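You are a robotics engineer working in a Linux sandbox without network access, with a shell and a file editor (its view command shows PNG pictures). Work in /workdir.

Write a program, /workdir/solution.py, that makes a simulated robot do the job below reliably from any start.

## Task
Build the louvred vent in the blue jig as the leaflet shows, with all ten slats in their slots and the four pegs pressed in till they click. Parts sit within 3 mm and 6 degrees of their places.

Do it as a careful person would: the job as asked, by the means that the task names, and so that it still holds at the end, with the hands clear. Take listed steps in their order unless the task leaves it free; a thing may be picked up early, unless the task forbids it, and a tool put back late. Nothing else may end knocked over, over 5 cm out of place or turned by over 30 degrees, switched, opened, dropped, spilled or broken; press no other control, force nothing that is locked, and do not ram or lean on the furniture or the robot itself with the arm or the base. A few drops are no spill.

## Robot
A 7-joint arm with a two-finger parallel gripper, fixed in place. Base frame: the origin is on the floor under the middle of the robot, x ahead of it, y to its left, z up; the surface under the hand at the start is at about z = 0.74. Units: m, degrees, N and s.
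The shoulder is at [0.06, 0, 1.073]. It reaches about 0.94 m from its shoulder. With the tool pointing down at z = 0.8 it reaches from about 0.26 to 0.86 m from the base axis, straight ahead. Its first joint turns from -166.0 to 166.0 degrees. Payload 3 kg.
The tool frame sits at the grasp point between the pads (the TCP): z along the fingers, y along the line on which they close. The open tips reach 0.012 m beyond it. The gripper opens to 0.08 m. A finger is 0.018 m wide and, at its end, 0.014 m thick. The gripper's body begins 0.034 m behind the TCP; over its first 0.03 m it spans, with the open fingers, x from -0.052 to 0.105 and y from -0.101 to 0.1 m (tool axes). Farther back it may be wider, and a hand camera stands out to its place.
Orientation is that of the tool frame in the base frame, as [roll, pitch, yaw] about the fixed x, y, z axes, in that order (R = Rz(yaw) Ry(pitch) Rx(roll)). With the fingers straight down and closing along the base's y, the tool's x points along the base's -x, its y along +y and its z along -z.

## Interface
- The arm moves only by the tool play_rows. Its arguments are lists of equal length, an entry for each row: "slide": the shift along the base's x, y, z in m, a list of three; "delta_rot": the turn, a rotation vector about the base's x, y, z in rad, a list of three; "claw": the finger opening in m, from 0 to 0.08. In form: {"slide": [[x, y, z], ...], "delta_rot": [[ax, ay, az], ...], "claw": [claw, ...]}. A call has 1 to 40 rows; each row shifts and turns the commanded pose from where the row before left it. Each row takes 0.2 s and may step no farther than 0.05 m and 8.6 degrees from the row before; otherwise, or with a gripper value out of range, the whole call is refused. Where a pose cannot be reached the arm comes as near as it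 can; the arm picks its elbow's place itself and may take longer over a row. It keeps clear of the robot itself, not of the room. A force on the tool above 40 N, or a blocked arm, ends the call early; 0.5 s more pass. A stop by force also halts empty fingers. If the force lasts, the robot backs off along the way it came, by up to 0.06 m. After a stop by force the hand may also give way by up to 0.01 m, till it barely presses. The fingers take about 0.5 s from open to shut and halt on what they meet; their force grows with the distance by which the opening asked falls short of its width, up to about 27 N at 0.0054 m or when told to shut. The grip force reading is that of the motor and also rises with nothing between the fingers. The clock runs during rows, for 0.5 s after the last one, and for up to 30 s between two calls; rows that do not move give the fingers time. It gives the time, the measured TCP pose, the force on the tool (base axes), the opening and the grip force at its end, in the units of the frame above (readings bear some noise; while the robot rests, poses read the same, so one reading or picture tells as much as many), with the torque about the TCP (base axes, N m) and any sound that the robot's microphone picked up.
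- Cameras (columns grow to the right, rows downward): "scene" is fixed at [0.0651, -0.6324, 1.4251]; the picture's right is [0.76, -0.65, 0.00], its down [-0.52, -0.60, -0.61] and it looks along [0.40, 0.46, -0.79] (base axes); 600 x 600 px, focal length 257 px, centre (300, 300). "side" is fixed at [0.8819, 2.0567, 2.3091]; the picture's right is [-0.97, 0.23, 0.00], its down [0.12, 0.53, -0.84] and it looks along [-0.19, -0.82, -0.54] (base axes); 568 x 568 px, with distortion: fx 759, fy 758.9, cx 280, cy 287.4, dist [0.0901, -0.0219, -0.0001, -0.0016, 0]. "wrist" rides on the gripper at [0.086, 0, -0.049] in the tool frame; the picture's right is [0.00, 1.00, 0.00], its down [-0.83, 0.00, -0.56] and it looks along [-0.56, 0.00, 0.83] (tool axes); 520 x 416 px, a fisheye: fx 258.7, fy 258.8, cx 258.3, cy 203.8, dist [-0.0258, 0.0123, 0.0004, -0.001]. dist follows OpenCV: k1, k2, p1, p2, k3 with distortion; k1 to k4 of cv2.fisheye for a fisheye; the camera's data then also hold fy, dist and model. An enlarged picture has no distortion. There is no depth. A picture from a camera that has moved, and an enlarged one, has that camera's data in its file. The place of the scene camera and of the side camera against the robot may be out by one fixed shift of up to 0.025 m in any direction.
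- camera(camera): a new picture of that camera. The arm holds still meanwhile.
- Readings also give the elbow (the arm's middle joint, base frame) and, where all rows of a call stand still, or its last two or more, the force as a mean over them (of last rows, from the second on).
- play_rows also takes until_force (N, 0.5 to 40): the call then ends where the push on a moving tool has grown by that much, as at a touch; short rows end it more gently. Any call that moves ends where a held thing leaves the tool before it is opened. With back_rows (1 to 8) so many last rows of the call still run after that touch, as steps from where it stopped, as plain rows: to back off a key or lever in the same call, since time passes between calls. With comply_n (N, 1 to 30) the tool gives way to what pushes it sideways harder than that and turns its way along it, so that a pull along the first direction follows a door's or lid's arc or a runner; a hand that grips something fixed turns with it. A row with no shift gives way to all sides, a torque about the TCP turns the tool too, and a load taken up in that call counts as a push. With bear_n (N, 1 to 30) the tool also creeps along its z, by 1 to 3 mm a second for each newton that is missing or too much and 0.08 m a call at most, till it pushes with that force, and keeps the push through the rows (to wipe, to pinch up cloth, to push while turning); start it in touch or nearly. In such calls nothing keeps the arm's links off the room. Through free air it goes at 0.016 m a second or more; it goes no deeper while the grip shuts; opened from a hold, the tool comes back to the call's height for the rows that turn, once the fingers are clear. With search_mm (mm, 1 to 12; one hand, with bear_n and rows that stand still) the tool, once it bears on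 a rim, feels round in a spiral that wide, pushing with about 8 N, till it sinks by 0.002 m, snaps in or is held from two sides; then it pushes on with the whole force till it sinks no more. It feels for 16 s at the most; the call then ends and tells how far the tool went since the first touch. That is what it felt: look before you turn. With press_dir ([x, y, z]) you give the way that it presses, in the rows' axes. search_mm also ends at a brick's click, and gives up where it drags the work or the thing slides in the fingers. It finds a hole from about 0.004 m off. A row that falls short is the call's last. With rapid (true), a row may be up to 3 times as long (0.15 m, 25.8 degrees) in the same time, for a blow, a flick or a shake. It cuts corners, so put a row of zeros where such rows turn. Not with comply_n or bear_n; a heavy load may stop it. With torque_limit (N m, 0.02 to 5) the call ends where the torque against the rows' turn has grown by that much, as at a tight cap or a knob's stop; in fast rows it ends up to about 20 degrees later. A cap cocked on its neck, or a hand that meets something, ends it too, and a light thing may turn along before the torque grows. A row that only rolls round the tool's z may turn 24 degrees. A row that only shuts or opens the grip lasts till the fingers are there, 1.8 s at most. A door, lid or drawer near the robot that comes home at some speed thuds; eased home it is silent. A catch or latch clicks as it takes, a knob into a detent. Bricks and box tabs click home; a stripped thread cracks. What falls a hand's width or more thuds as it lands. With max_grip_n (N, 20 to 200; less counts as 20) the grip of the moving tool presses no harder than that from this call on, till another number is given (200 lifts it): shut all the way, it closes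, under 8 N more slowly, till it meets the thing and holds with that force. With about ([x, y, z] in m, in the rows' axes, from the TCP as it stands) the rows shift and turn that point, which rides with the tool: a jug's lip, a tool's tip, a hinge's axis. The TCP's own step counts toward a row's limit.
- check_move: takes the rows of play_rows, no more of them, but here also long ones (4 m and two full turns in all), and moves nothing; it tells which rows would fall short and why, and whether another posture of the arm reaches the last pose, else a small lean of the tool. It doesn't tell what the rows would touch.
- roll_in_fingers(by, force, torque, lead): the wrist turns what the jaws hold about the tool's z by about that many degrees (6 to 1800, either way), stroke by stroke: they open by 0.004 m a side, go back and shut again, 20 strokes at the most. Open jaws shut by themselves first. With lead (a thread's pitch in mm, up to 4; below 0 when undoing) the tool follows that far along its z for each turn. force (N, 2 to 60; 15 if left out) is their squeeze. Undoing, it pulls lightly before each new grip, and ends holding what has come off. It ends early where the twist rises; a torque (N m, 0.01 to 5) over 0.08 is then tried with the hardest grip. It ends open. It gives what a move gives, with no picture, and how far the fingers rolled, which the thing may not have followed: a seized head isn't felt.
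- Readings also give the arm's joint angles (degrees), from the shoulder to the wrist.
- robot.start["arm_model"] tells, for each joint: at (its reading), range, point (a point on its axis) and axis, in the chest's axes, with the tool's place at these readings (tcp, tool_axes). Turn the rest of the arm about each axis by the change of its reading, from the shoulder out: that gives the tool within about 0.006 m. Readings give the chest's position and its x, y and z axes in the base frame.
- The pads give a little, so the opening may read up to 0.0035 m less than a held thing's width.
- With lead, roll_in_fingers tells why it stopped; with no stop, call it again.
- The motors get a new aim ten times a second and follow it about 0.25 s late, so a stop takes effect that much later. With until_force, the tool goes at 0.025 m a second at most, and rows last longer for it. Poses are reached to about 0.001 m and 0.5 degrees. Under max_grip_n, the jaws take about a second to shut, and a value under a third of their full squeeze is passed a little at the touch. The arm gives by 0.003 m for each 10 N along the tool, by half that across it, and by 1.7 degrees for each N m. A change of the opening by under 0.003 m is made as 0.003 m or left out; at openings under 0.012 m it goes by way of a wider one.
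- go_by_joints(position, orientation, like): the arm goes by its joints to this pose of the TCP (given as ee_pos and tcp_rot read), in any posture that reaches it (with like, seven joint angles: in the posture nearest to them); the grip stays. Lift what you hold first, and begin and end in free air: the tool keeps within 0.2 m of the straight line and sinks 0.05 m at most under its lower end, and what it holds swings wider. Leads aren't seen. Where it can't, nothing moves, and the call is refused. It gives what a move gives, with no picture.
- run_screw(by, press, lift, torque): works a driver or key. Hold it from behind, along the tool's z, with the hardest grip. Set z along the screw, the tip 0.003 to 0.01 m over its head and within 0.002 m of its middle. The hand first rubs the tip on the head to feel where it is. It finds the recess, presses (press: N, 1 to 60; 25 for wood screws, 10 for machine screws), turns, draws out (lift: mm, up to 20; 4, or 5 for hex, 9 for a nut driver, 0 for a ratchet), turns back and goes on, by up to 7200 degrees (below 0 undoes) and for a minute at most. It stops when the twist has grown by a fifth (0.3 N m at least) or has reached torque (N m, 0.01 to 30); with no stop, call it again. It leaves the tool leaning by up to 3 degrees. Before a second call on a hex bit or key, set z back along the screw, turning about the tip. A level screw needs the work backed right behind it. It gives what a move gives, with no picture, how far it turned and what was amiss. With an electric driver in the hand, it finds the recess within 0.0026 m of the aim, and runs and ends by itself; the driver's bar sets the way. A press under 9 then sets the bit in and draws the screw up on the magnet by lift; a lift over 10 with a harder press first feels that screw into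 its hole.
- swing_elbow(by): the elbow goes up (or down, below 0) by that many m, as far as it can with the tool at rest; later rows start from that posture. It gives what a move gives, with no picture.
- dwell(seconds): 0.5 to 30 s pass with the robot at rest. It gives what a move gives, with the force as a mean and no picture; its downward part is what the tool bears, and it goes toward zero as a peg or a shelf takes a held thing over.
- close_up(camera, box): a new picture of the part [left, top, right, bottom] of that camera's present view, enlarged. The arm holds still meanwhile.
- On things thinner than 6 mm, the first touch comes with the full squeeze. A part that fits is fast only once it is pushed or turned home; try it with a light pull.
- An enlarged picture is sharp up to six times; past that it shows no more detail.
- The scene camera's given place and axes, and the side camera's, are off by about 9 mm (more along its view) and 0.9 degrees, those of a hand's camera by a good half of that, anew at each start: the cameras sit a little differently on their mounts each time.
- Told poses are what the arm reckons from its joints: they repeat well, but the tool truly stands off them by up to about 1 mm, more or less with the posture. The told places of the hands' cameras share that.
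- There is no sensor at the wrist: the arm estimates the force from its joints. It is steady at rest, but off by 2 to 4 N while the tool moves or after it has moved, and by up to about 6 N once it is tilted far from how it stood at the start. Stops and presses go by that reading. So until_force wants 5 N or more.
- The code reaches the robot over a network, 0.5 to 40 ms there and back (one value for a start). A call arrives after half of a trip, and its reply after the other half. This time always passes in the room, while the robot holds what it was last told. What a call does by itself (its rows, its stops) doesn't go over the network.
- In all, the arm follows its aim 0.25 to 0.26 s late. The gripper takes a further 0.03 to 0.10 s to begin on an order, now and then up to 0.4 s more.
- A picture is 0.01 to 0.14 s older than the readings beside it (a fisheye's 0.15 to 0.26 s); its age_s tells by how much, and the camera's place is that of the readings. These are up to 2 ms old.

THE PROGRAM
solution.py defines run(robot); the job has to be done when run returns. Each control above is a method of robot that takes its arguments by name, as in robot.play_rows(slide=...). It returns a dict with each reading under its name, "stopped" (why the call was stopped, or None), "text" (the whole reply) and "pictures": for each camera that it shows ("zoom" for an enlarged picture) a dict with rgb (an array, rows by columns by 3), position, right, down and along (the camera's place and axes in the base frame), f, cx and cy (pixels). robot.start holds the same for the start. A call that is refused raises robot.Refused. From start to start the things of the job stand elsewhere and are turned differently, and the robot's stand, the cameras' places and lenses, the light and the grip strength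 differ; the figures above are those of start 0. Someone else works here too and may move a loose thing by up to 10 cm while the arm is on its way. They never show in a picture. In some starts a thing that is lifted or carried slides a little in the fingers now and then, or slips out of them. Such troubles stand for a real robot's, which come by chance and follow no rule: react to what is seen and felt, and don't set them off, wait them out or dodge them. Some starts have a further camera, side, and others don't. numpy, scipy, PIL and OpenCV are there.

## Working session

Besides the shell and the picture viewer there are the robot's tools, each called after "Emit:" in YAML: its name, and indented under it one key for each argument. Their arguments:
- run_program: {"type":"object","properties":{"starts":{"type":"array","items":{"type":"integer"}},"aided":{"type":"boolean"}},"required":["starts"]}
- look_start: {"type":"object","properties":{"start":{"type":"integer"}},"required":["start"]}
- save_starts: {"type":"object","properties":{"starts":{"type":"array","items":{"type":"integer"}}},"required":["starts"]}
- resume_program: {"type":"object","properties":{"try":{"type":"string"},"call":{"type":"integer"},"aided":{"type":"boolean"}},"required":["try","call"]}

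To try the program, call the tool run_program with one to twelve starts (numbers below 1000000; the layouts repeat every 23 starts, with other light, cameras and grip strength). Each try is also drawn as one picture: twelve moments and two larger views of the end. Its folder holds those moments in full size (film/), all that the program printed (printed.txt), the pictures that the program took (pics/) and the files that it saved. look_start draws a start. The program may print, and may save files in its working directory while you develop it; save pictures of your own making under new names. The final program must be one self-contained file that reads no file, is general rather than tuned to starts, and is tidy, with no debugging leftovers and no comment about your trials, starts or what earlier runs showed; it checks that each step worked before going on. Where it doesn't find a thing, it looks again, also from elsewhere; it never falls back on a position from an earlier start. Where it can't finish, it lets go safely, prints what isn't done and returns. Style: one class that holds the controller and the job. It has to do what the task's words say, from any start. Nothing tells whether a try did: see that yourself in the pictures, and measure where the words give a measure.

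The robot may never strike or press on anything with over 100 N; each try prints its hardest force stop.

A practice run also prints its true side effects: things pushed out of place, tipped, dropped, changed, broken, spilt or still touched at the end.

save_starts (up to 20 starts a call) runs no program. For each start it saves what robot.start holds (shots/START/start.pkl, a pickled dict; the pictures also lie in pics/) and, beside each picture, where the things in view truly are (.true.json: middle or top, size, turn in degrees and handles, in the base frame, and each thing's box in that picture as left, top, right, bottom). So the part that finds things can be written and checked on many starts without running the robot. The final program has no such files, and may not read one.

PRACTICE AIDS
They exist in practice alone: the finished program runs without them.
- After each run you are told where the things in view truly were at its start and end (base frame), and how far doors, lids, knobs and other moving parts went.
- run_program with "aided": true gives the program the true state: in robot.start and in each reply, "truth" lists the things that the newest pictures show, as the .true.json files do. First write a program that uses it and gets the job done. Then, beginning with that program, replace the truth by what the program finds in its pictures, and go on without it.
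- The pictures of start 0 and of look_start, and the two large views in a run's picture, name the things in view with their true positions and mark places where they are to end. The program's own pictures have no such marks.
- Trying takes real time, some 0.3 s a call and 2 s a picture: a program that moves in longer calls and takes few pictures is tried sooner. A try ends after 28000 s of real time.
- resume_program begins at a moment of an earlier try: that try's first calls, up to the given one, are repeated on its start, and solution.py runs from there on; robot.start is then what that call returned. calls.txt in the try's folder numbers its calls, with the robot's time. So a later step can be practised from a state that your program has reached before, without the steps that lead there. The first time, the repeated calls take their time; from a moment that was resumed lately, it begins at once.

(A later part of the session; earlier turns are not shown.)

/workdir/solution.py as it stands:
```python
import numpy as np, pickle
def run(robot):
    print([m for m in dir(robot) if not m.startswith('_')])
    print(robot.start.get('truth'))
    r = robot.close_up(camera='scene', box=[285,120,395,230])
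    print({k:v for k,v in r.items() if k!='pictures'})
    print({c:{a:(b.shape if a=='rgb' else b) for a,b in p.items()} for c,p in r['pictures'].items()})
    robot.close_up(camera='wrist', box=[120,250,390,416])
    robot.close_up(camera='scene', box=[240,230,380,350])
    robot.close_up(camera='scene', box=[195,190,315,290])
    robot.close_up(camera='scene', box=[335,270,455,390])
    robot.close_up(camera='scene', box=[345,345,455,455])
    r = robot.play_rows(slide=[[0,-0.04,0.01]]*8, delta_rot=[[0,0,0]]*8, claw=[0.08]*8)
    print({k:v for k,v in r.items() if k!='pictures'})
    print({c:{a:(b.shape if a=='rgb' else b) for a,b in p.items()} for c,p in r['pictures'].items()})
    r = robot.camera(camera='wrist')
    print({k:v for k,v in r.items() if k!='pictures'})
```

View /workdir/runs/002_start0/pics/001_zoom.png

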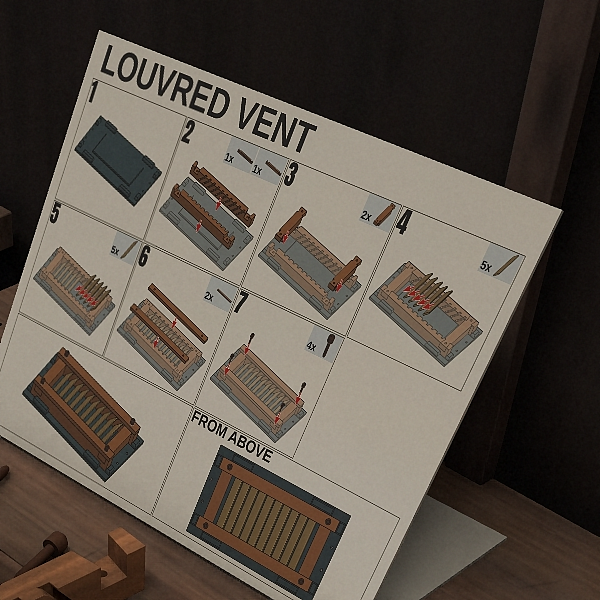

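View /workdir/runs/002_start0/pics/003_zoom.png

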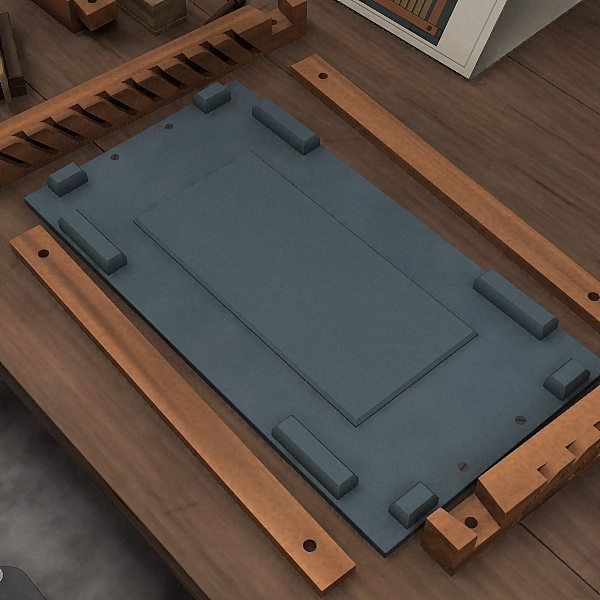

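View /workdir/runs/002_start0/pics/005_zoom.png

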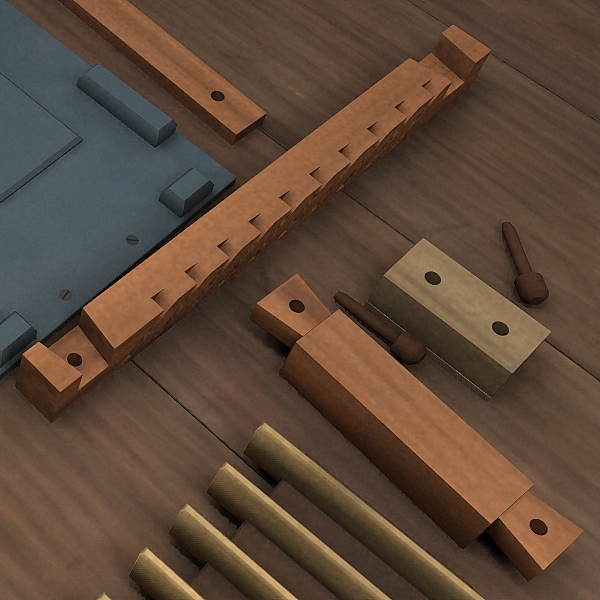

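View /workdir/runs/002_start0/pics/008_wrist.png

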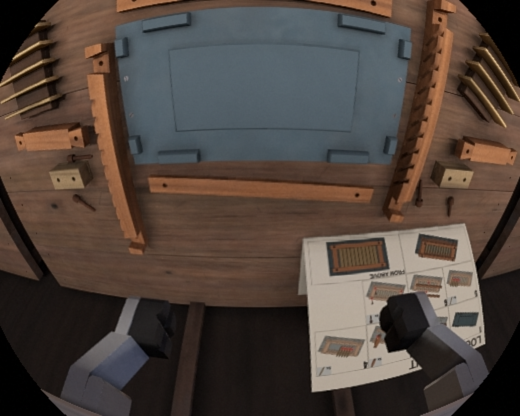

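```bash
cd /workdir && cat runs/002_start0/pics/002_zoom.json; echo; cat runs/002_start0/pics/008_wrist.json; python3 -c "
from PIL import Image; print(Image.open('runs/002_start0/pics/002_zoom.png').size)"; python3 - <<'EOF'
import json,pickle,glob
for i in range(20):
    d=pickle.load(open(f'/workdir/shots/{i}/start.pkl','rb'))
    th={}
    for f in glob.glob(f'/workdir/shots/{i}/pics/*.true.json'):
        for t in json.load(open(f))['things']:
            th[(t['name'],tuple(t['centre']))]=t
    print(i,d['ee_pos'],d['tcp_rot'],d['chest position'],d['arm_model']['point'][0], d['pictures']['wrist']['f'], d['pictures']['wrist']['rgb'].shape, d['pictures']['wrist'].get('model'))
    print('    ',sorted(set((t['name'],tuple(t['size']),tuple(t['foot_top_z'])) for t in th.values())))
EOF
```

```text
{"position": [0.3862, 0.1095, 1.0492], "right": [0.001, 1.0, -0.0005], "down": [0.8273, -0.0004, 0.5618], "along": [0.5618, -0.0011, -0.8273], "f": 320.8, "cx": 268.2, "cy": 24.9, "age_s": 0.173}
{"position": [0.3854, -0.2111, 1.1288], "right": [0.0002, 1.0, 0.0014], "down": [0.828, -0.0009, 0.5608], "along": [0.5609, 0.0011, -0.828], "f": 258.7, "cx": 258.3, "cy": 203.8, "fy": 258.8, "dist": [-0.0258, 0.0123, 0.0004, -0.001], "model": "fisheye", "age_s": 0.173}(520, 520)
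0 [0.4724, 0.11, 1.002] [180.0, 0.0, -180.0] [-0.0, -0.0001, 1.0728] [0.06, 0.0, 0.0] 258.7 (416, 520, 3) fisheye
     [('cover strip', (0.396, 0.03, 0.012), (0.74, 0.752)), ('dovetailed rail', (0.036, 0.19, 0.04), (0.74, 0.78)), ('far louvre stile', (0.396, 0.03, 0.04), (0.74, 0.78)), ('louvre slat', (0.036, 0.149, 0.006), (0.752, 0.788)), ('near louvre stile', (0.396, 0.03, 0.04), (0.74, 0.78))]
1 [0.1332, 0.5326, 1.0051] [-180.0, 0.0, -180.0] [-0.0001, -0.0002, 1.073] [0.06, 0.0, 0.0] 258.7 (416, 520, 3) fisheye
     [('cover strip', (0.396, 0.03, 0.012), (0.74, 0.752)), ('dovetailed rail', (0.036, 0.19, 0.04), (0.74, 0.78)), ('far louvre stile', (0.396, 0.03, 0.04), (0.74, 0.78)), ('louvre slat', (0.036, 0.149, 0.006), (0.752, 0.788)), ('near louvre stile', (0.396, 0.03, 0.04), (0.74, 0.78))]
2 [0.4206, -0.1136, 1.0881] [180.0, 0.0, -180.0] [-0.0003, -0.0001, 1.0731] [0.06, 0.0, 0.0] 258.7 (416, 520, 3) fisheye
     [('cover strip', (0.396, 0.03, 0.012), (0.74, 0.752)), ('dovetailed rail', (0.036, 0.19, 0.04), (0.74, 0.78)), ('far louvre stile', (0.396, 0.03, 0.04), (0.74, 0.78)), ('louvre slat', (0.036, 0.149, 0.006), (0.752, 0.788)), ('near louvre stile', (0.396, 0.03, 0.04), (0.74, 0.78))]
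3 [0.4067, 0.3386, 1.0468] [179.9, 0.0, -180.0] [0.0, 0.0001, 1.0729] [0.06, 0.0, 0.0] 258.7 (416, 520, 3) fisheye
     [('cover strip', (0.396, 0.03, 0.012), (0.74, 0.752)), ('dovetailed rail', (0.036, 0.19, 0.04), (0.74, 0.78)), ('far louvre stile', (0.396, 0.03, 0.04), (0.74, 0.78)), ('louvre slat', (0.036, 0.149, 0.006), (0.752, 0.788)), ('near louvre stile', (0.396, 0.03, 0.04), (0.74, 0.78))]
4 [0.4127, 0.2638, 1.0384] [180.0, 0.0, 180.0] [0.0, 0.0001, 1.073] [0.06, 0.0, 0.0] 258.7 (416, 520, 3) fisheye
     [('cover strip', (0.396, 0.03, 0.012), (0.74, 0.752)), ('dovetailed rail', (0.036, 0.19, 0.04), (0.74, 0.78)), ('far louvre stile', (0.396, 0.03, 0.04), (0.74, 0.78)), ('louvre slat', (0.036, 0.149, 0.006), (0.752, 0.788)), ('near louvre stile', (0.396, 0.03, 0.04), (0.74, 0.78))]
5 [0.493, 0.1931, 0.9854] [-180.0, 0.0, 180.0] [0.0003, -0.0001, 1.073] [0.06, 0.0, 0.0] 258.7 (416, 520, 3) fisheye
     [('cover strip', (0.396, 0.03, 0.012), (0.74, 0.752)), ('dovetailed rail', (0.036, 0.19, 0.04), (0.74, 0.78)), ('far louvre stile', (0.396, 0.03, 0.04), (0.74, 0.78)), ('louvre slat', (0.036, 0.149, 0.006), (0.752, 0.788)), ('near louvre stile', (0.396, 0.03, 0.04), (0.74, 0.78))]
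6 [0.3812, 0.0299, 1.0648] [180.0, 0.0, -180.0] [0.0, -0.0001, 1.0731] [0.06, 0.0, 0.0] 258.7 (416, 520, 3) fisheye
     [('cover strip', (0.396, 0.03, 0.012), (0.74, 0.752)), ('dovetailed rail', (0.036, 0.19, 0.04), (0.74, 0.78)), ('far louvre stile', (0.396, 0.03, 0.04), (0.74, 0.78)), ('louvre slat', (0.036, 0.149, 0.006), (0.752, 0.788)), ('near louvre stile', (0.396, 0.03, 0.04), (0.74, 0.78))]
7 [0.3634, 0.3378, 1.0244] [180.0, 0.0, 179.9] [0.0, 0.0, 1.073] [0.06, 0.0, 0.0] 258.7 (416, 520, 3) fisheye
     [('cover strip', (0.396, 0.03, 0.012), (0.74, 0.752)), ('dovetailed rail', (0.036, 0.19, 0.04), (0.74, 0.78)), ('far louvre stile', (0.396, 0.03, 0.04), (0.74, 0.78)), ('louvre slat', (0.036, 0.149, 0.006), (0.752, 0.788)), ('near louvre stile', (0.396, 0.03, 0.04), (0.74, 0.78))]
8 [0.4985, 0.0106, 1.0791] [-180.0, 0.0, -180.0] [-0.0001, 0.0001, 1.0728] [0.06, 0.0, 0.0] 258.7 (416, 520, 3) fisheye
     [('cover strip', (0.396, 0.03, 0.012), (0.74, 0.752)), ('dovetailed rail', (0.036, 0.19, 0.04), (0.74, 0.78)), ('far louvre stile', (0.396, 0.03, 0.04), (0.74, 0.78)), ('louvre slat', (0.036, 0.149, 0.006), (0.752, 0.788)), ('near louvre stile', (0.396, 0.03, 0.04), (0.74, 0.78))]
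9 [0.2958, -0.3482, 1.0424] [-179.9, 0.0, -179.9] [0.0001, -0.0, 1.073] [0.06, 0.0, 0.0] 258.7 (416, 520, 3) fisheye
     [('cover strip', (0.396, 0.03, 0.012), (0.74, 0.752)), ('dovetailed rail', (0.036, 0.19, 0.04), (0.74, 0.78)), ('far louvre stile', (0.396, 0.03, 0.04), (0.74, 0.78)), ('louvre slat', (0.036, 0.149, 0.006), (0.752, 0.788)), ('near louvre stile', (0.396, 0.03, 0.04), (0.74, 0.78))]
10 [0.4213, -0.2405, 0.991] [-180.0, 0.0, 180.0] [-0.0001, 0.0001, 1.0731] [0.06, 0.0, 0.0] 258.7 (416, 520, 3) fisheye
     [('cover strip', (0.396, 0.03, 0.012), (0.74, 0.752)), ('dovetailed rail', (0.036, 0.19, 0.04), (0.74, 0.78)), ('far louvre stile', (0.396, 0.03, 0.04), (0.74, 0.78)), ('louvre slat', (0.036, 0.149, 0.006), (0.752, 0.788)), ('near louvre stile', (0.396, 0.03, 0.04), (0.74, 0.78))]
11 [0.4707, 0.0369, 1.0587] [-180.0, 0.0, -180.0] [0.0001, 0.0001, 1.0731] [0.06, 0.0, 0.0] 258.7 (416, 520, 3) fisheye
     [('cover strip', (0.396, 0.03, 0.012), (0.74, 0.752)), ('dovetailed rail', (0.036, 0.19, 0.04), (0.74, 0.78)), ('far louvre stile', (0.396, 0.03, 0.04), (0.74, 0.78)), ('louvre slat', (0.036, 0.149, 0.006), (0.752, 0.788)), ('near louvre stile', (0.396, 0.03, 0.04), (0.74, 0.78))]
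12 [0.2904, -0.2917, 1.0063] [180.0, 0.0, -180.0] [0.0002, -0.0002, 1.0729] [0.06, 0.0, 0.0] 258.7 (416, 520, 3) fisheye
     [('cover strip', (0.396, 0.03, 0.012), (0.74, 0.752)), ('dovetailed rail', (0.036, 0.19, 0.04), (0.74, 0.78)), ('far louvre stile', (0.396, 0.03, 0.04), (0.74, 0.78)), ('louvre slat', (0.036, 0.149, 0.006), (0.752, 0.788)), ('near louvre stile', (0.396, 0.03, 0.04), (0.74, 0.78))]
13 [0.4394, -0.2041, 0.9875] [-180.0, -0.1, 180.0] [-0.0, -0.0, 1.0731] [0.06, 0.0, 0.0] 258.7 (416, 520, 3) fisheye
     [('cover strip', (0.396, 0.03, 0.012), (0.74, 0.752)), ('dovetailed rail', (0.036, 0.19, 0.04), (0.74, 0.78)), ('far louvre stile', (0.396, 0.03, 0.04), (0.74, 0.78)), ('louvre slat', (0.036, 0.149, 0.006), (0.752, 0.788)), ('near louvre stile', (0.396, 0.03, 0.04), (0.74, 0.78))]
14 [0.4886, 0.007, 1.061] [-180.0, 0.0, -180.0] [0.0, 0.0, 1.073] [0.06, 0.0, 0.0] 258.7 (416, 520, 3) fisheye
     [('cover strip', (0.396, 0.03, 0.012), (0.74, 0.752)), ('dovetailed rail', (0.036, 0.19, 0.04), (0.74, 0.78)), ('far louvre stile', (0.396, 0.03, 0.04), (0.74, 0.78)), ('louvre slat', (0.036, 0.149, 0.006), (0.752, 0.788)), ('near louvre stile', (0.396, 0.03, 0.04), (0.74, 0.78))]
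15 [0.4169, 0.3489, 1.0052] [-180.0, 0.0, 180.0] [0.0, -0.0001, 1.0729] [0.06, 0.0, 0.0] 258.7 (416, 520, 3) fisheye
     [('cover strip', (0.396, 0.03, 0.012), (0.74, 0.752)), ('dovetailed rail', (0.036, 0.19, 0.04), (0.74, 0.78)), ('far louvre stile', (0.396, 0.03, 0.04), (0.74, 0.78)), ('louvre slat', (0.036, 0.149, 0.006), (0.752, 0.788)), ('near louvre stile', (0.396, 0.03, 0.04), (0.74, 0.78))]
16 [0.4191, -0.0984, 1.0143] [179.9, 0.0, 179.9] [-0.0, 0.0003, 1.073] [0.06, 0.0, 0.0] 258.7 (416, 520, 3) fisheye
     [('cover strip', (0.396, 0.03, 0.012), (0.74, 0.752)), ('dovetailed rail', (0.036, 0.19, 0.04), (0.74, 0.78)), ('far louvre stile', (0.396, 0.03, 0.04), (0.74, 0.78)), ('louvre slat', (0.036, 0.149, 0.006), (0.752, 0.788)), ('near louvre stile', (0.396, 0.03, 0.04), (0.74, 0.78))]
17 [0.3779, -0.3001, 1.0515] [179.9, 0.0, 180.0] [-0.0, 0.0, 1.0729] [0.06, 0.0, 0.0] 258.7 (416, 520, 3) fisheye
     [('cover strip', (0.396, 0.03, 0.012), (0.74, 0.752)), ('dovetailed rail', (0.036, 0.19, 0.04), (0.74, 0.78)), ('far louvre stile', (0.396, 0.03, 0.04), (0.74, 0.78)), ('louvre slat', (0.036, 0.149, 0.006), (0.752, 0.788)), ('near louvre stile', (0.396, 0.03, 0.04), (0.74, 0.78))]
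18 [0.272, -0.4393, 1.0257] [-180.0, 0.0, -180.0] [-0.0002, 0.0001, 1.073] [0.06, 0.0, 0.0] 258.7 (416, 520, 3) fisheye
     [('cover strip', (0.396, 0.03, 0.012), (0.74, 0.752)), ('dovetailed rail', (0.036, 0.19, 0.04), (0.74, 0.78)), ('far louvre stile', (0.396, 0.03, 0.04), (0.74, 0.78)), ('louvre slat', (0.036, 0.149, 0.006), (0.752, 0.788)), ('near louvre stile', (0.396, 0.03, 0.04), (0.74, 0.78))]
19 [0.3101, -0.3033, 0.9898] [-179.9, 0.0, 179.9] [0.0002, 0.0, 1.0731] [0.06, 0.0, 0.0] 258.7 (416, 520, 3) fisheye
     [('cover strip', (0.396, 0.03, 0.012), (0.74, 0.752)), ('dovetailed rail', (0.036, 0.19, 0.04), (0.74, 0.78)), ('far louvre stile', (0.396, 0.03, 0.04), (0.74, 0.78)), ('louvre slat', (0.036, 0.149, 0.006), (0.752, 0.788)), ('near louvre stile', (0.396, 0.03, 0.04), (0.74, 0.78))]
```

```bash
mkdir -p /workdir/dev && cd /workdir && cat > dev/base.py <<'EOF'
import numpy as np, pickle, time, os, sys
from scipy.spatial.transform import Rotation as Rot
def down(yaw=0.0, pitch=0.0, roll=0.0):
    "tool pointing down; yaw about base z, then pitch about tool y, roll about tool x"
    return (Rot.from_euler('z',yaw,degrees=True)*Rot.from_matrix(np.diag([-1.,1,-1]))*Rot.from_euler('y',pitch,degrees=True)*Rot.from_euler('x',roll,degrees=True)).as_matrix()
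class Dev:
    def __init__(s,robot):
        s.r=robot; s.last=robot.start
        s.p=np.array(s.last['ee_pos']); s.R=Rot.from_euler('xyz',s.last['tcp_rot'],degrees=True).as_matrix(); s.claw=0.08
        s.log=[]
    def meas(s):
        return np.array(s.last['ee_pos']),Rot.from_euler('xyz',s.last['tcp_rot'],degrees=True).as_matrix()
    def show(s,tag=''):
        r=s.last; p,R=s.meas()
        print(tag,'t',r['t'],'p',r['ee_pos'],'err',np.round((p-s.p)*1000,1),np.round(np.degrees(Rot.from_matrix(R@s.R.T).as_rotvec()),2),'F',r['force'],'T',r['torque'],'w',r['gripper_width'],r['grip_force'],'q',r['joint angles'],r['stopped'])
    def move(s,p=None,R=None,claw=None,step=0.04,ang=8,**kw):
        p=s.p if p is None else np.array(p,float); R=s.R if R is None else R
        if claw is not None: s.claw=claw
        d=p-s.p; rv=Rot.from_matrix(R@s.R.T).as_rotvec()
        n=int(max(1,np.ceil(np.linalg.norm(d)/step),np.ceil(np.degrees(np.linalg.norm(rv))/ang)))
        s.last=s.r.play_rows(slide=[(d/n).tolist()]*n,delta_rot=[(rv/n).tolist()]*n,claw=[s.claw]*n,**kw)
        s.p=p;s.R=R
        s.show()
        return s.last
    def pic(s,box=None,cam='wrist'):
        r=s.r.camera(camera=cam) if box is None else s.r.close_up(camera=cam,box=[int(b) for b in box])
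        p=list(r['pictures'].values())[0]
        s.log.append(dict(pic=p,ee=s.last['ee_pos'],rot=s.last['tcp_rot'],box=box,q=s.last['joint angles']))
        return p
    def look(s,target,dist,yaw,pitch=34,roll=0):
        R=down(yaw,pitch,roll)
        c=np.array(target)-R@np.array([-0.5617,0,0.8273])*dist
        s.move(c-R@np.array([0.086,0,-0.049]),R)
EOF
cat dev/base.py > solution.py; cat >> solution.py <<'EOF'
def run(robot):
    print(os.getcwd(), os.listdir('.'))
    d=Dev(robot)
    t=time.time()
    d.move([0.52,0.09,1.0])
    for b in ([130,215,260,345],[250,215,380,345],[150,300,266,416],[250,300,366,416]):
        d.pic(b)
    print(time.time()-t)
    d.move(d.p); d.move(d.p)
    d.move(d.p+[0.001,0,0]); d.move(d.p+[0.001,0,0]); d.move(d.p+[-0.0005,0,0]);
    d.last=robot.dwell(seconds=1); d.show('dwell'); print(d.last['text'])
    d.look([0.46,-0.22,0.75],0.35,0)
    d.pic(); d.pic([0,0,520,416]); d.pic([60,4,460,404]); d.pic([130,74,390,334]); d.pic([130,174,390,234])
    for yaw in (45,90,130,0,-45,-90,-135,-180):
        t=time.time()
        d.look([0.46,-0.22,0.75],0.35,yaw,pitch=20)
        print(time.time()-t)
        d.pic([100,44,420,364])
        print(time.time()-t)
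    pickle.dump(d.log,open('log.pkl','wb'))
EOF
```

```text
(no output)
```

Emit:
run_program:
  starts: [0]

```text
start 0: the program ran to its end; ended at 26 s after 33 calls; force stops 0; side effects: none; picture: runs/003_start0/film.png
truly, at the start (base frame, m): near louvre stile middle [0.467, 0.048, 0.76], turned 177.0 degrees; dovetailed rail middle [0.508, 0.239, 0.76], turned 1.0 degrees; cover strip middle [0.297, -0.226, 0.746], turned -92.0 degrees; louvre slat middle [0.293, 0.237, 0.77], turned 148.0 degrees; louvre slat middle [0.323, 0.223, 0.77], turned 148.0 degrees; louvre slat middle [0.353, 0.209, 0.77], turned 148.0 degrees; louvre slat middle [0.383, 0.195, 0.77], turned 148.0 degrees; louvre slat middle [0.413, 0.181, 0.77], turned 148.0 degrees; far louvre stile middle [0.55, -0.461, 0.76], turned -2.0 degrees; dovetailed rail middle [0.486, -0.599, 0.76], turned -5.0 degrees; cover strip middle [0.614, -0.212, 0.746], turned 87.0 degrees; louvre slat middle [0.287, -0.632, 0.77], turned 0.0 degrees; louvre slat middle [0.32, -0.631, 0.77], turned 0.0 degrees; louvre slat middle [0.352, -0.629, 0.77], turned 0.0 degrees; louvre slat middle [0.385, -0.628, 0.77], turned 0.0 degrees; louvre slat middle [0.418, -0.626, 0.77], turned 0.0 degrees
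truly, at the end (base frame, m): near louvre stile middle [0.467, 0.048, 0.76], turned 177.0 degrees; dovetailed rail middle [0.508, 0.239, 0.76], turned 1.0 degrees; cover strip middle [0.297, -0.226, 0.746], turned -92.0 degrees; louvre slat middle [0.293, 0.237, 0.77], turned 148.0 degrees; louvre slat middle [0.323, 0.223, 0.77], turned 148.0 degrees; louvre slat middle [0.353, 0.209, 0.77], turned 148.0 degrees; louvre slat middle [0.383, 0.195, 0.77], turned 148.0 degrees; louvre slat middle [0.413, 0.181, 0.77], turned 148.0 degrees; far louvre stile middle [0.55, -0.461, 0.76], turned -2.0 degrees; dovetailed rail middle [0.486, -0.599, 0.76], turned -5.0 degrees; cover strip middle [0.614, -0.212, 0.746], turned 87.0 degrees; louvre slat middle [0.287, -0.632, 0.77], turned 0.0 degrees; louvre slat middle [0.32, -0.631, 0.77], turned 0.0 degrees; louvre slat middle [0.352, -0.629, 0.77], turned 0.0 degrees; louvre slat middle [0.385, -0.628, 0.77], turned 0.0 degrees; louvre slat middle [0.418, -0.626, 0.77], turned 0.0 degrees
899, 0.9997] err [ 0.1 -0.1 -0.3] [0. 0. 0.] F [-2.3, -1.1, -1.2] T [0.29, -0.16, -0.03] w 0.0799 0.0 q [12.6, -7.8, -1.6, 139.0, -0.3, 48.8, 11.3] None
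t: 6.4
ee_pos: [0.5216, 0.0899, 0.9997]
tcp_rot: [180.0, 0.0, -180.0]
force: [-2.3, -1.1, -1.2]
mean force: [-2.2, -1.32, -0.97]
torque: [0.29, -0.16, -0.03]
gripper_width: 0.0799
grip_force: 0.0
joint angles: [12.6, -7.8, -1.6, 139.0, -0.3, 48.8, 11.3]
elbow: [0.098, 0.0061, 1.3969]
chest position: [-0.0, -0.0001, 1.0728]
chest axes: [[1.0, 0.0, 0.0], [0.0, 1.0, 0.0], [0.0, 0.0, 1.0]]
 t 8.8 p [0.5029, -0.2209, 1.0114] err [ 0.1 -0.9  0.1] [-0.  -0.  -0.2] F [-1.6, -0.9, -0.2] T [0.04, -0.07, -0.06] w 0.0799 0.1 q [-4.8, 14.5, -18.2, 107.7, -8.4, 90.0, -21.1] None
 t 10.7 p [0.445, -0.2356, 1.0138] err [ 0.3 -0.3 -0.1] [0.27 0.13 0.2 ] F [-0.1, -1.0, 1.1] T [0.29, 0.01, -0.07] w 0.0799 0.0 q [-5.9, -8.8, -18.8, 136.4, -24.3, 61.7, -56.0] None
0.6809649467468262
1.1923720836639404
 t 12.5 p [0.4605, -0.2423, 1.0138] err [ 0.5 -0.6 -0.1] [-0.   -0.19 -0.03] F [-1.7, -0.5, 0.4] T [-0.03, 0.04, -0.06] w 0.0799 0.2 q [-4.3, -13.6, -22.5, 144.1, -33.9, 44.3, -92.8] None
0.6375327110290527
1.195633888244629
 t 14.3 p [0.4743, -0.2372, 1.0133] err [ 0.4 -0.6 -0.6] [0.02 0.14 0.07] F [-2.2, 1.2, 0.1] T [-0.06, -0.08, -0.12] w 0.0799 0.0 q [1.6, -16.3, -31.9, 148.7, -31.5, 29.8, -135.3] None
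0.6403100490570068
1.1448099613189697
 t 18.2 p [0.4385, -0.2215, 1.0139] err [ 0.2 -1.5  0. ] [-0.19 -0.2  -0.33] F [-0.8, -0.4, 0.1] T [0.22, 0.01, 0.07] w 0.0799 0.0 q [-8.9, -4.7, -17.6, 130.4, -10.6, 72.4, -21.0] None
1.4674477577209473
2.062493085861206
 t 20.0 p [0.4458, -0.2052, 1.0139] err [ 1.1 -0.5  0. ] [-0.2   0.06 -0.33] F [-0.3, 0.1, 0.2] T [0.03, -0.06, -0.03] w 0.0799 0.0 q [-11.3, -4.0, -18.6, 129.4, 4.0, 73.8, 14.0] None
0.6930844783782959
1.204890489578247
 t 21.8 p [0.4604, -0.1989, 1.0137] err [ 0.4 -0.6 -0.2] [-0.3   0.09 -0.07] F [-1.3, 0.5, -3.2] T [0.1, -0.02, -0.12] w 0.0799 0.2 q [-13.5, -7.6, -18.5, 134.8, 15.9, 63.9, 49.9] None
0.6445257663726807
1.184696912765503
 t 23.6 p [0.4763, -0.205, 1.014] err [ 1.  -0.3  0.1] [-0.07  0.21 -0.37] F [-0.8, 1.4, -1.2] T [-0.1, 0.0, -0.12] w 0.0799 0.1 q [-16.4, -12.1, -14.8, 142.7, 22.6, 46.3, 89.1] None
0.6663165092468262
1.3241913318634033
 t 25.6 p [0.4831, -0.2211, 1.0138] err [ 1.4 -1.1 -0.1] [0.09 0.1  0.03] F [-1.1, 1.1, 1.0] T [0.13, -0.04, -0.25] w 0.0799 0.0 q [-78.2, -20.6, 49.8, 146.5, 44.2, 37.0, 118.4] None
0.7756557464599609
1.2539362907409668
```

```bash
cd /workdir; head -10 runs/003_start0/printed.txt | cut -c1-250; ls runs/003_start0 runs/003_start0/pics | tr '\n' ' '; cat > dev/mont.py <<'EOF'
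import sys
from PIL import Image
def mont(files,out,cols=3,size=None,rot=0):
    ims=[(Image.open(f) if isinstance(f,str) else Image.fromarray(f)).convert('RGB').rotate(rot,expand=True) for f in files]
    if size: ims=[i.resize((size,int(size*i.size[1]/i.size[0])),Image.LANCZOS) for i in ims]
    w=max(i.size[0] for i in ims);h=max(i.size[1] for i in ims)
    W=Image.new('RGB',(cols*w,((len(ims)+cols-1)//cols)*h))
    for k,i in enumerate(ims): W.paste(i,(k%cols*w,k//cols*h))
    W.save(out)
if __name__=='__main__':
    mont(sys.argv[3:],sys.argv[1],int(sys.argv[2]))
EOF
python3 - <<'EOF'
import sys,glob; sys.path.insert(0,'/workdir/dev')
from mont import mont
f=sorted(glob.glob('/workdir/runs/003_start0/pics/*.png'))[3:]
mont(f[:4],'/tmp/a.png',2,700,180)
mont(f[4:],'/tmp/b.png',4,450)
for x in f[4:10]: print(open(x[:-3]+'json').read())
EOF
```

```text
/workdir/runs/003_start0 ['.link', 'solution.py', 'printed.txt', 'pics']
 t 1.0 p [0.52, 0.0899, 0.9997] err [ 0.  -0.1 -0.3] [-0.   0.1 -0. ] F [-1.9, 0.6, -1.2] T [-0.04, 0.14, 0.02] w 0.0799 0.1 q [12.6, -8.0, -1.6, 139.2, -0.2, 48.9, 11.3] None
2.3762965202331543
 t 1.9 p [0.52, 0.0899, 0.9998] err [ 0.  -0.1 -0.2] [0. 0. 0.] F [-1.7, 1.2, -0.9] T [0.01, 0.12, -0.02] w 0.0799 0.1 q [12.6, -8.1, -1.5, 139.2, -0.3, 48.8, 11.3] None
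 t 2.6 p [0.52, 0.0899, 0.9998] err [ 0.  -0.1 -0.2] [0. 0. 0.] F [-1.6, 1.0, -1.0] T [0.03, 0.13, -0.02] w 0.0799 0.0 q [12.6, -8.1, -1.5, 139.2, -0.3, 48.8, 11.3] None
 t 3.4 p [0.5214, 0.09, 0.9995] err [ 0.4  0.  -0.5] [0. 0. 0.] F [-1.7, -0.5, -1.2] T [0.02, 0.0, -0.05] w 0.0799 0.0 q [12.6, -7.8, -1.6, 139.0, -0.3, 48.8, 11.3] None
 t 4.1 p [0.5225, 0.09, 0.9998] err [ 0.5  0.  -0.2] [0. 0. 0.] F [-2.0, 0.3, -0.4] T [-0.01, 0.01, -0.05] w 0.0799 0.0 q [12.6, -7.7, -1.6, 138.8, -0.3, 48.9, 11.3] None
 t 4.8 p [0.5216, 0.09, 0.9998] err [ 0.1  0.  -0.2] [ 0.  -0.1  0. ] F [-2.2, -1.2, -1.1] T [0.33, -0.12, 0.01] w 0.0799 0.0 q [12.6, -7.9, -1.5, 139.0, -0.3, 48.8, 11.3] None
dwell t 6.4 p [0.5216, 0.0899, 0.9997] err [ 0.1 -0.1 -0.3] [0. 0. 0.] F [-2.3, -1.1, -1.2] T [0.29, -0.16, -0.03] w 0.0799 0.0 q [12.6, -7.8, -1.6, 139.0, -0.3, 48.8, 11.3] None
t: 6.4
runs/003_start0: calls.txt film film.png log.pkl pics printed.txt solution.py  runs/003_start0/pics: 000_scene.json 000_scene.png 000_side.json 000_side.png 000_wrist.json 000_wrist.png 002_zoom.json 002_zoom.png 003_zoom.json 003_zoom.png 004_zoom.json 004_zoom.png 005_zoom.json 005_zoom.png 014_wrist.json 014_wrist.png 015_zoom.json 015_zoom.png 016_zoom.json 016_zoom.png 017_zoom.json 017_zoom.png 018_zoom.json 018_zoom.png 020_zoom.json 020_zoom.png 023_zoom.json 023_zoom.png 025_zoom.json 025_zoom.png 028_zoom.json 028_zoom.png 030_zoom.json 030_zoom.png 032_zoom.json 032_zoom.png 035_zoom.json 035_zoom.png 037_zoom.json 037_zoom.png {"position": [0.4589, -0.2213, 1.0984], "right": [0.0045, 1.0, -0.0004], "down": [1.0, -0.0045, 0.0022], "along": [0.0022, -0.0004, -1.0], "f": 258.7, "cx": 258.3, "cy": 203.8, "fy": 258.8, "dist": [-0.0258, 0.0123, 0.0004, -0.001], "model": "fisheye", "age_s": 0.193}
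{"position": [0.459, -0.2212, 1.0983], "right": [0.0044, 1.0, -0.0005], "down": [1.0, -0.0044, 0.0022], "along": [0.0022, -0.0005, -1.0], "f": 121.2, "cx": 259.8, "cy": 259.8, "age_s": 0.2}
{"position": [0.459, -0.2212, 1.0983], "right": [0.0043, 1.0, -0.0006], "down": [1.0, -0.0043, 0.0022], "along": [0.0022, -0.0006, -1.0], "f": 181.5, "cx": 255.7, "cy": 259.3, "age_s": 0.173}
{"position": [0.4591, -0.2211, 1.0983], "right": [0.0041, 1.0, -0.0007], "down": [1.0, -0.0041, 0.0023], "along": [0.0023, -0.0007, -1.0], "f": 420.0, "cx": 255.6, "cy": 259.3, "age_s": 0.2}
{"position": [0.4591, -0.2211, 1.0983], "right": [0.0041, 1.0, -0.0008], "down": [1.0, -0.0041, 0.0023], "along": [0.0023, -0.0008, -1.0], "f": 467.4, "cx": 255.7, "cy": 259.3, "age_s": 0.196}
{"position": [0.3999, -0.2818, 1.0872], "right": [-0.7089, 0.7053, 0.0049], "down": [0.6844, 0.6862, 0.2464], "along": [0.1705, 0.1781, -0.9692], "f": 299.2, "cx": 255.9, "cy": 259.4, "age_s": 0.171}
```

View /tmp/a.png

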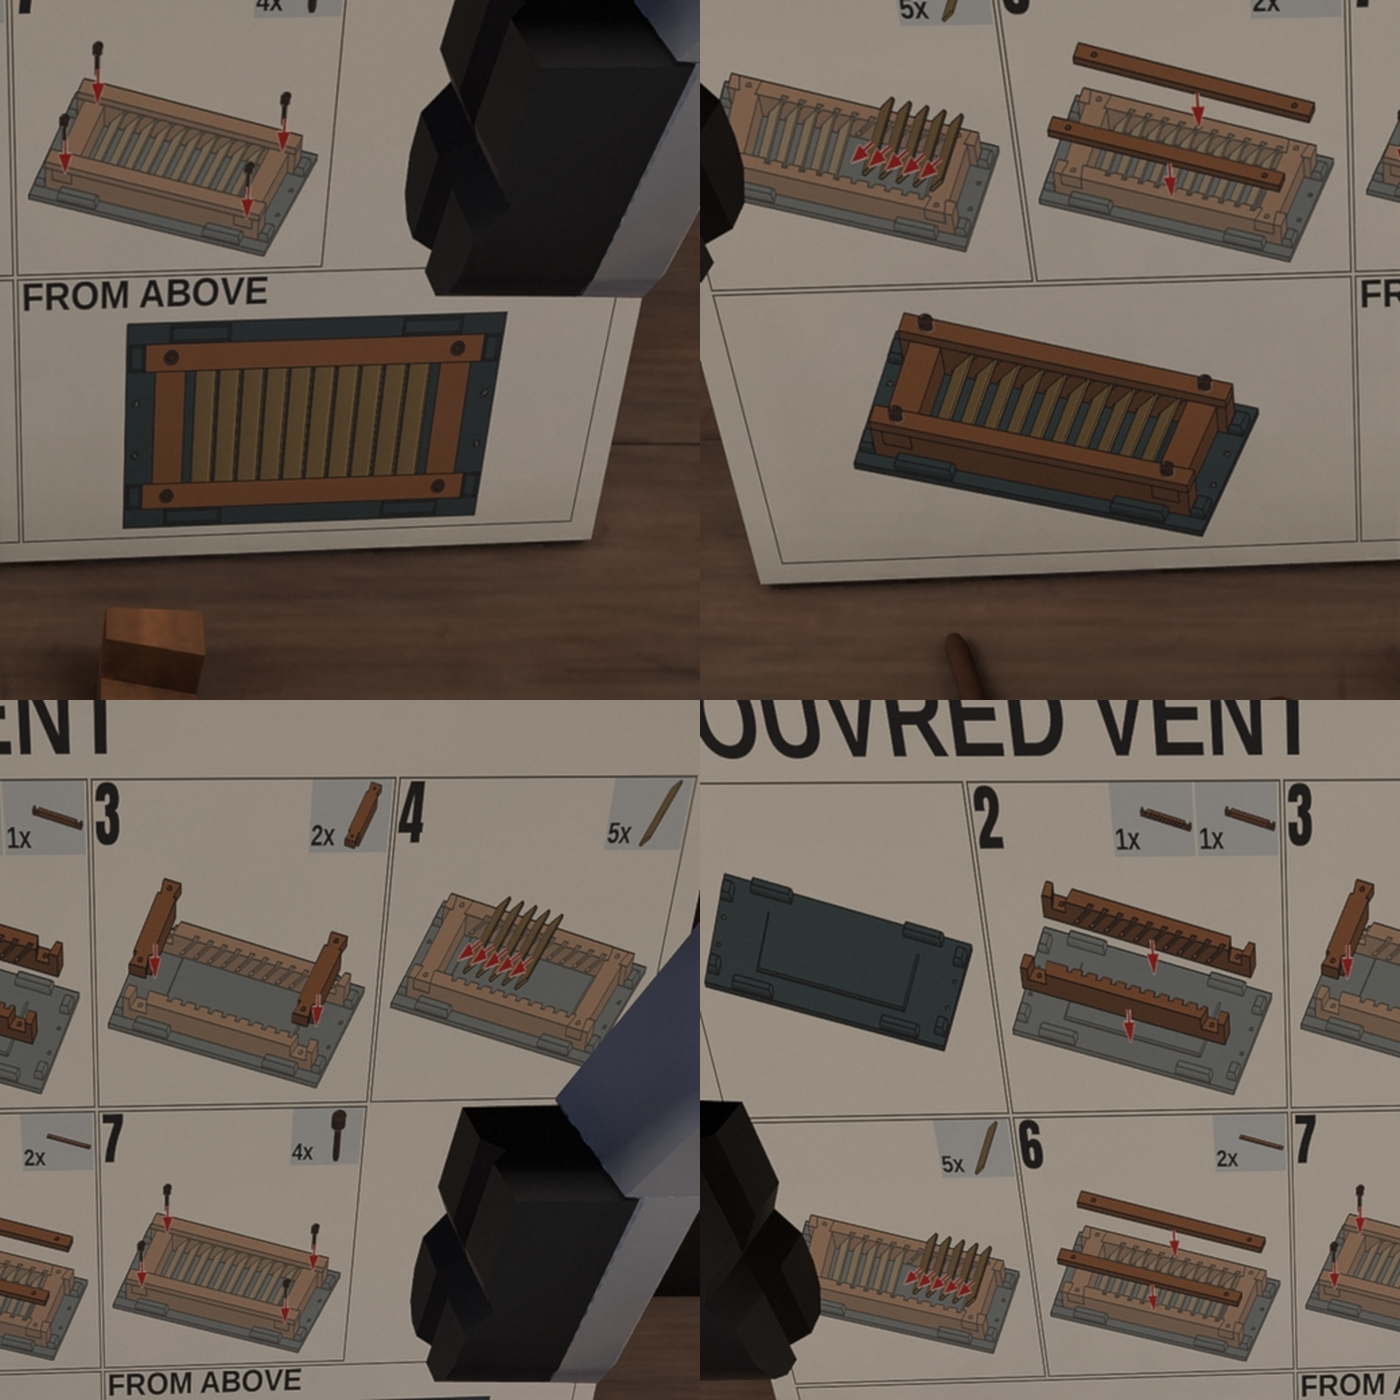

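View /tmp/b.png

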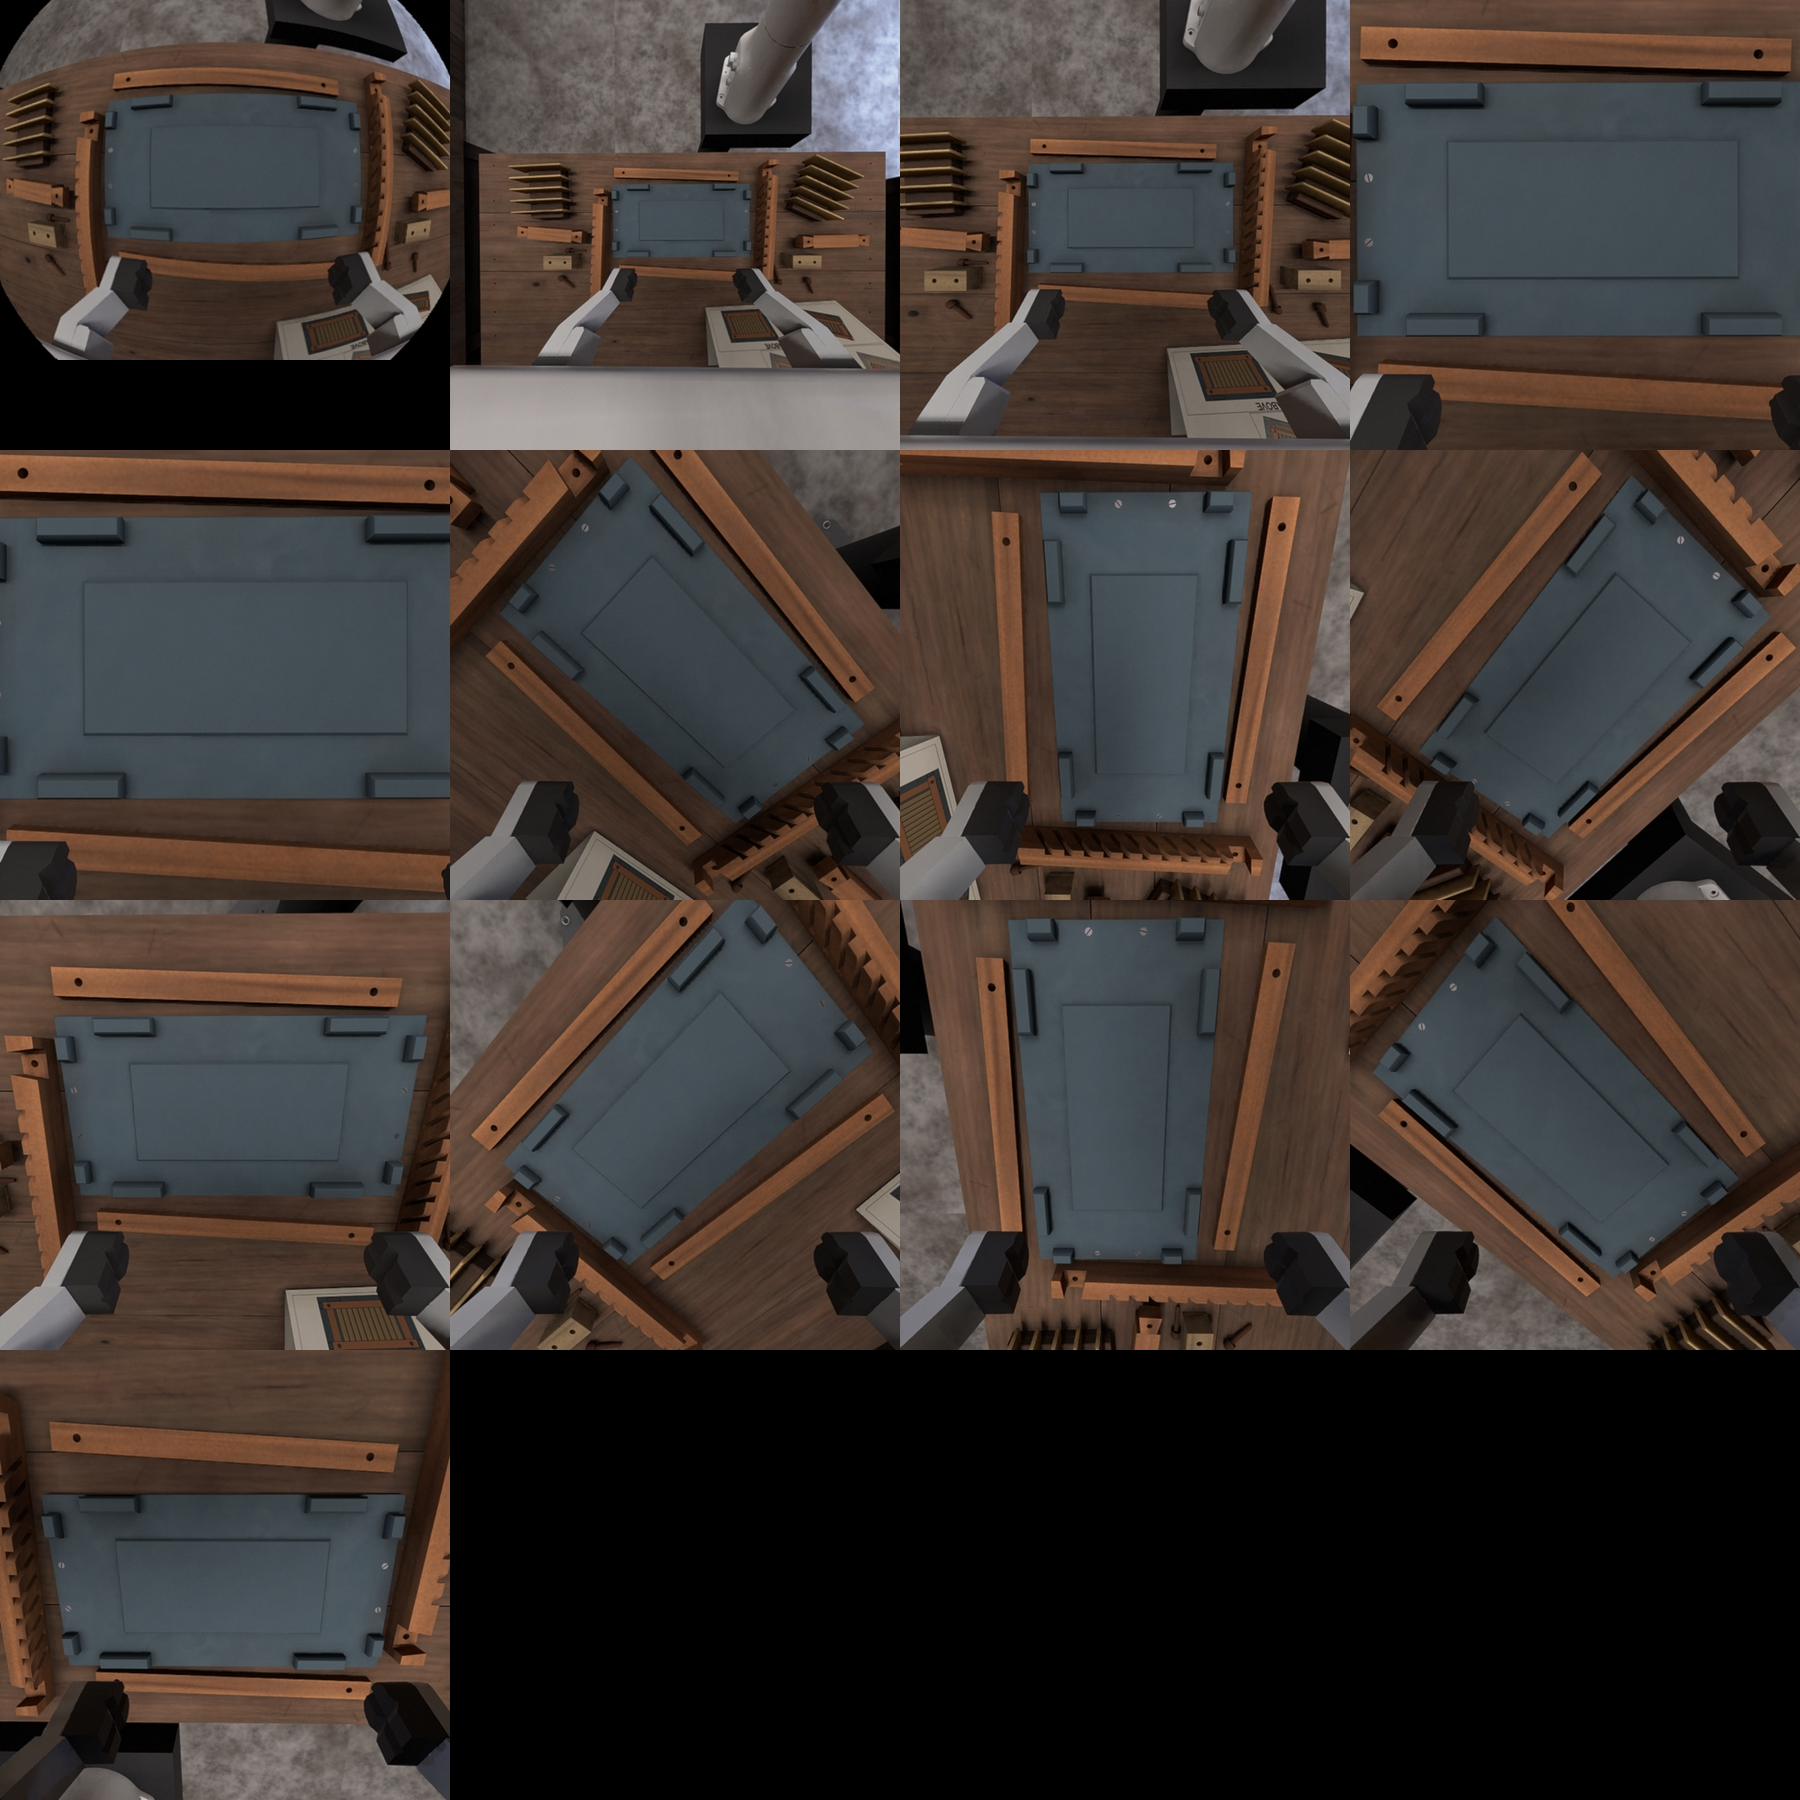

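```bash
cd /workdir && cat >> dev/base.py <<'EOF'
    def campose(s):
        p,R=s.meas()
        return p+R@np.array([0.086,0,-0.049]), R@np.array([[0,1,0],[-0.8273,0,-0.5617],[-0.5617,0,0.8273]]).T
    def zoom(s,pt,half):
        c,C=s.campose(); v=C.T@(np.array(pt)-c)
        th=np.arctan2(np.hypot(v[0],v[1]),v[2]); td=th*(1-0.0258*th**2+0.0123*th**4)
        u=np.array([258.3,203.8])+258.7*td*v[:2]/max(1e-9,np.hypot(v[0],v[1]))
        h=max(20,258.7*half/np.linalg.norm(v))
        return s.pic([max(0,u[0]-h),max(0,u[1]-h),min(520,u[0]+h),min(416,u[1]+h)])
    def szoom(s,pt,half,cam='scene'):
        k=s.r.start['pictures'][cam]; v=np.array([k['right'],k['down'],k['along']])@(np.array(pt)-k['position'])
        u=k['f']*v[:2]/v[2]+[k['cx'],k['cy']]; h=max(20,k['f']*half/v[2]); W=k['rgb'].shape[0]
        return s.pic([max(0,u[0]-h),max(0,u[1]-h),min(W,u[0]+h),min(W,u[1]+h)],cam)
    def wait(s,t=1.0):
        s.last=s.r.dwell(seconds=t); s.show('  dwell')
EOF
cat dev/base.py > solution.py; cat >> solution.py <<'EOF'
def run(robot):
    d=Dev(robot)
    # hand
    for yaw,pitch,claw in ((-130,45,0.08),(-130,45,0.0),(-40,0,0.02),(50,-45,0.03)):
        d.move([0.36,-0.30,1.05],down(yaw,pitch),claw); d.wait(1)
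        d.szoom(d.p-d.R[:,2]*0.04,0.14); d.szoom(d.p,0.06)
        d.szoom(d.p-d.R[:,2]*0.04,0.14,'side')
        d.pic([200,260,320,380])
    d.move([0.36,-0.30,1.05],down(-40,0,-40),0.0); d.wait(1)
    d.szoom(d.p-d.R[:,2]*0.04,0.14); d.szoom(d.p,0.06)
    d.move([0.36,-0.30,1.05],down(-40,0,40),0.0); d.wait(1)
    d.szoom(d.p-d.R[:,2]*0.04,0.14); d.szoom(d.p,0.06)
    d.move([0.45,-0.2,1.0],down(0),0.08)
    for k in range(5): d.wait(1)
    pickle.dump(d.log,open('hand.pkl','wb')); d.log=[]
    def views(t,vs,half):
        for dist,yaw,pitch in vs:
            d.look(t,dist,yaw,pitch); d.wait(2)
            for h in half: d.zoom(t,h)
    views([0.46,-0.22,0.75],[(0.35,0,34),(0.3,90,25),(0.3,0,10),(0.3,-90,25)],[0.2])
    for t in ([0.38,-0.05,0.75],[0.54,-0.05,0.75],[0.54,-0.39,0.75],[0.38,-0.39,0.75]):
        views(t,[(0.2,0,34),(0.22,90,0),(0.22,0,0),(0.22,-90,0)],[0.075])
    pickle.dump(d.log,open('jig.pkl','wb')); d.log=[]
    for t in ([0.32,0.056,0.77],[0.467,0.048,0.77],[0.61,0.04,0.77]):
        views(t,[(0.2,0,34),(0.2,90,34),(0.22,90,-15)],[0.07])
    pickle.dump(d.log,open('stile.pkl','wb')); d.log=[]
    d.move([0.45,-0.2,1.0],down(0),0.08)
    views([0.486,-0.599,0.77],[(0.22,0,34),(0.22,0,-15),(0.22,-90,-10)],[0.1])
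    views([0.48,-0.675,0.77],[(0.18,0,34),(0.2,0,-20),(0.2,90,-15)],[0.03])
    pickle.dump(d.log,open('rail.pkl','wb')); d.log=[]
    views([0.352,-0.629,0.77],[(0.22,90,-15),(0.22,0,34),(0.22,0,-15),(0.22,-90,-15)],[0.1,0.04])
    pickle.dump(d.log,open('rack.pkl','wb')); d.log=[]
    views([0.59,-0.57,0.75],[(0.22,-90,-10),(0.2,0,34),(0.22,0,-10),(0.22,90,-10)],[0.08,0.05])
    pickle.dump(d.log,open('peg.pkl','wb')); d.log=[]
EOF
```

```text
(no output)
```

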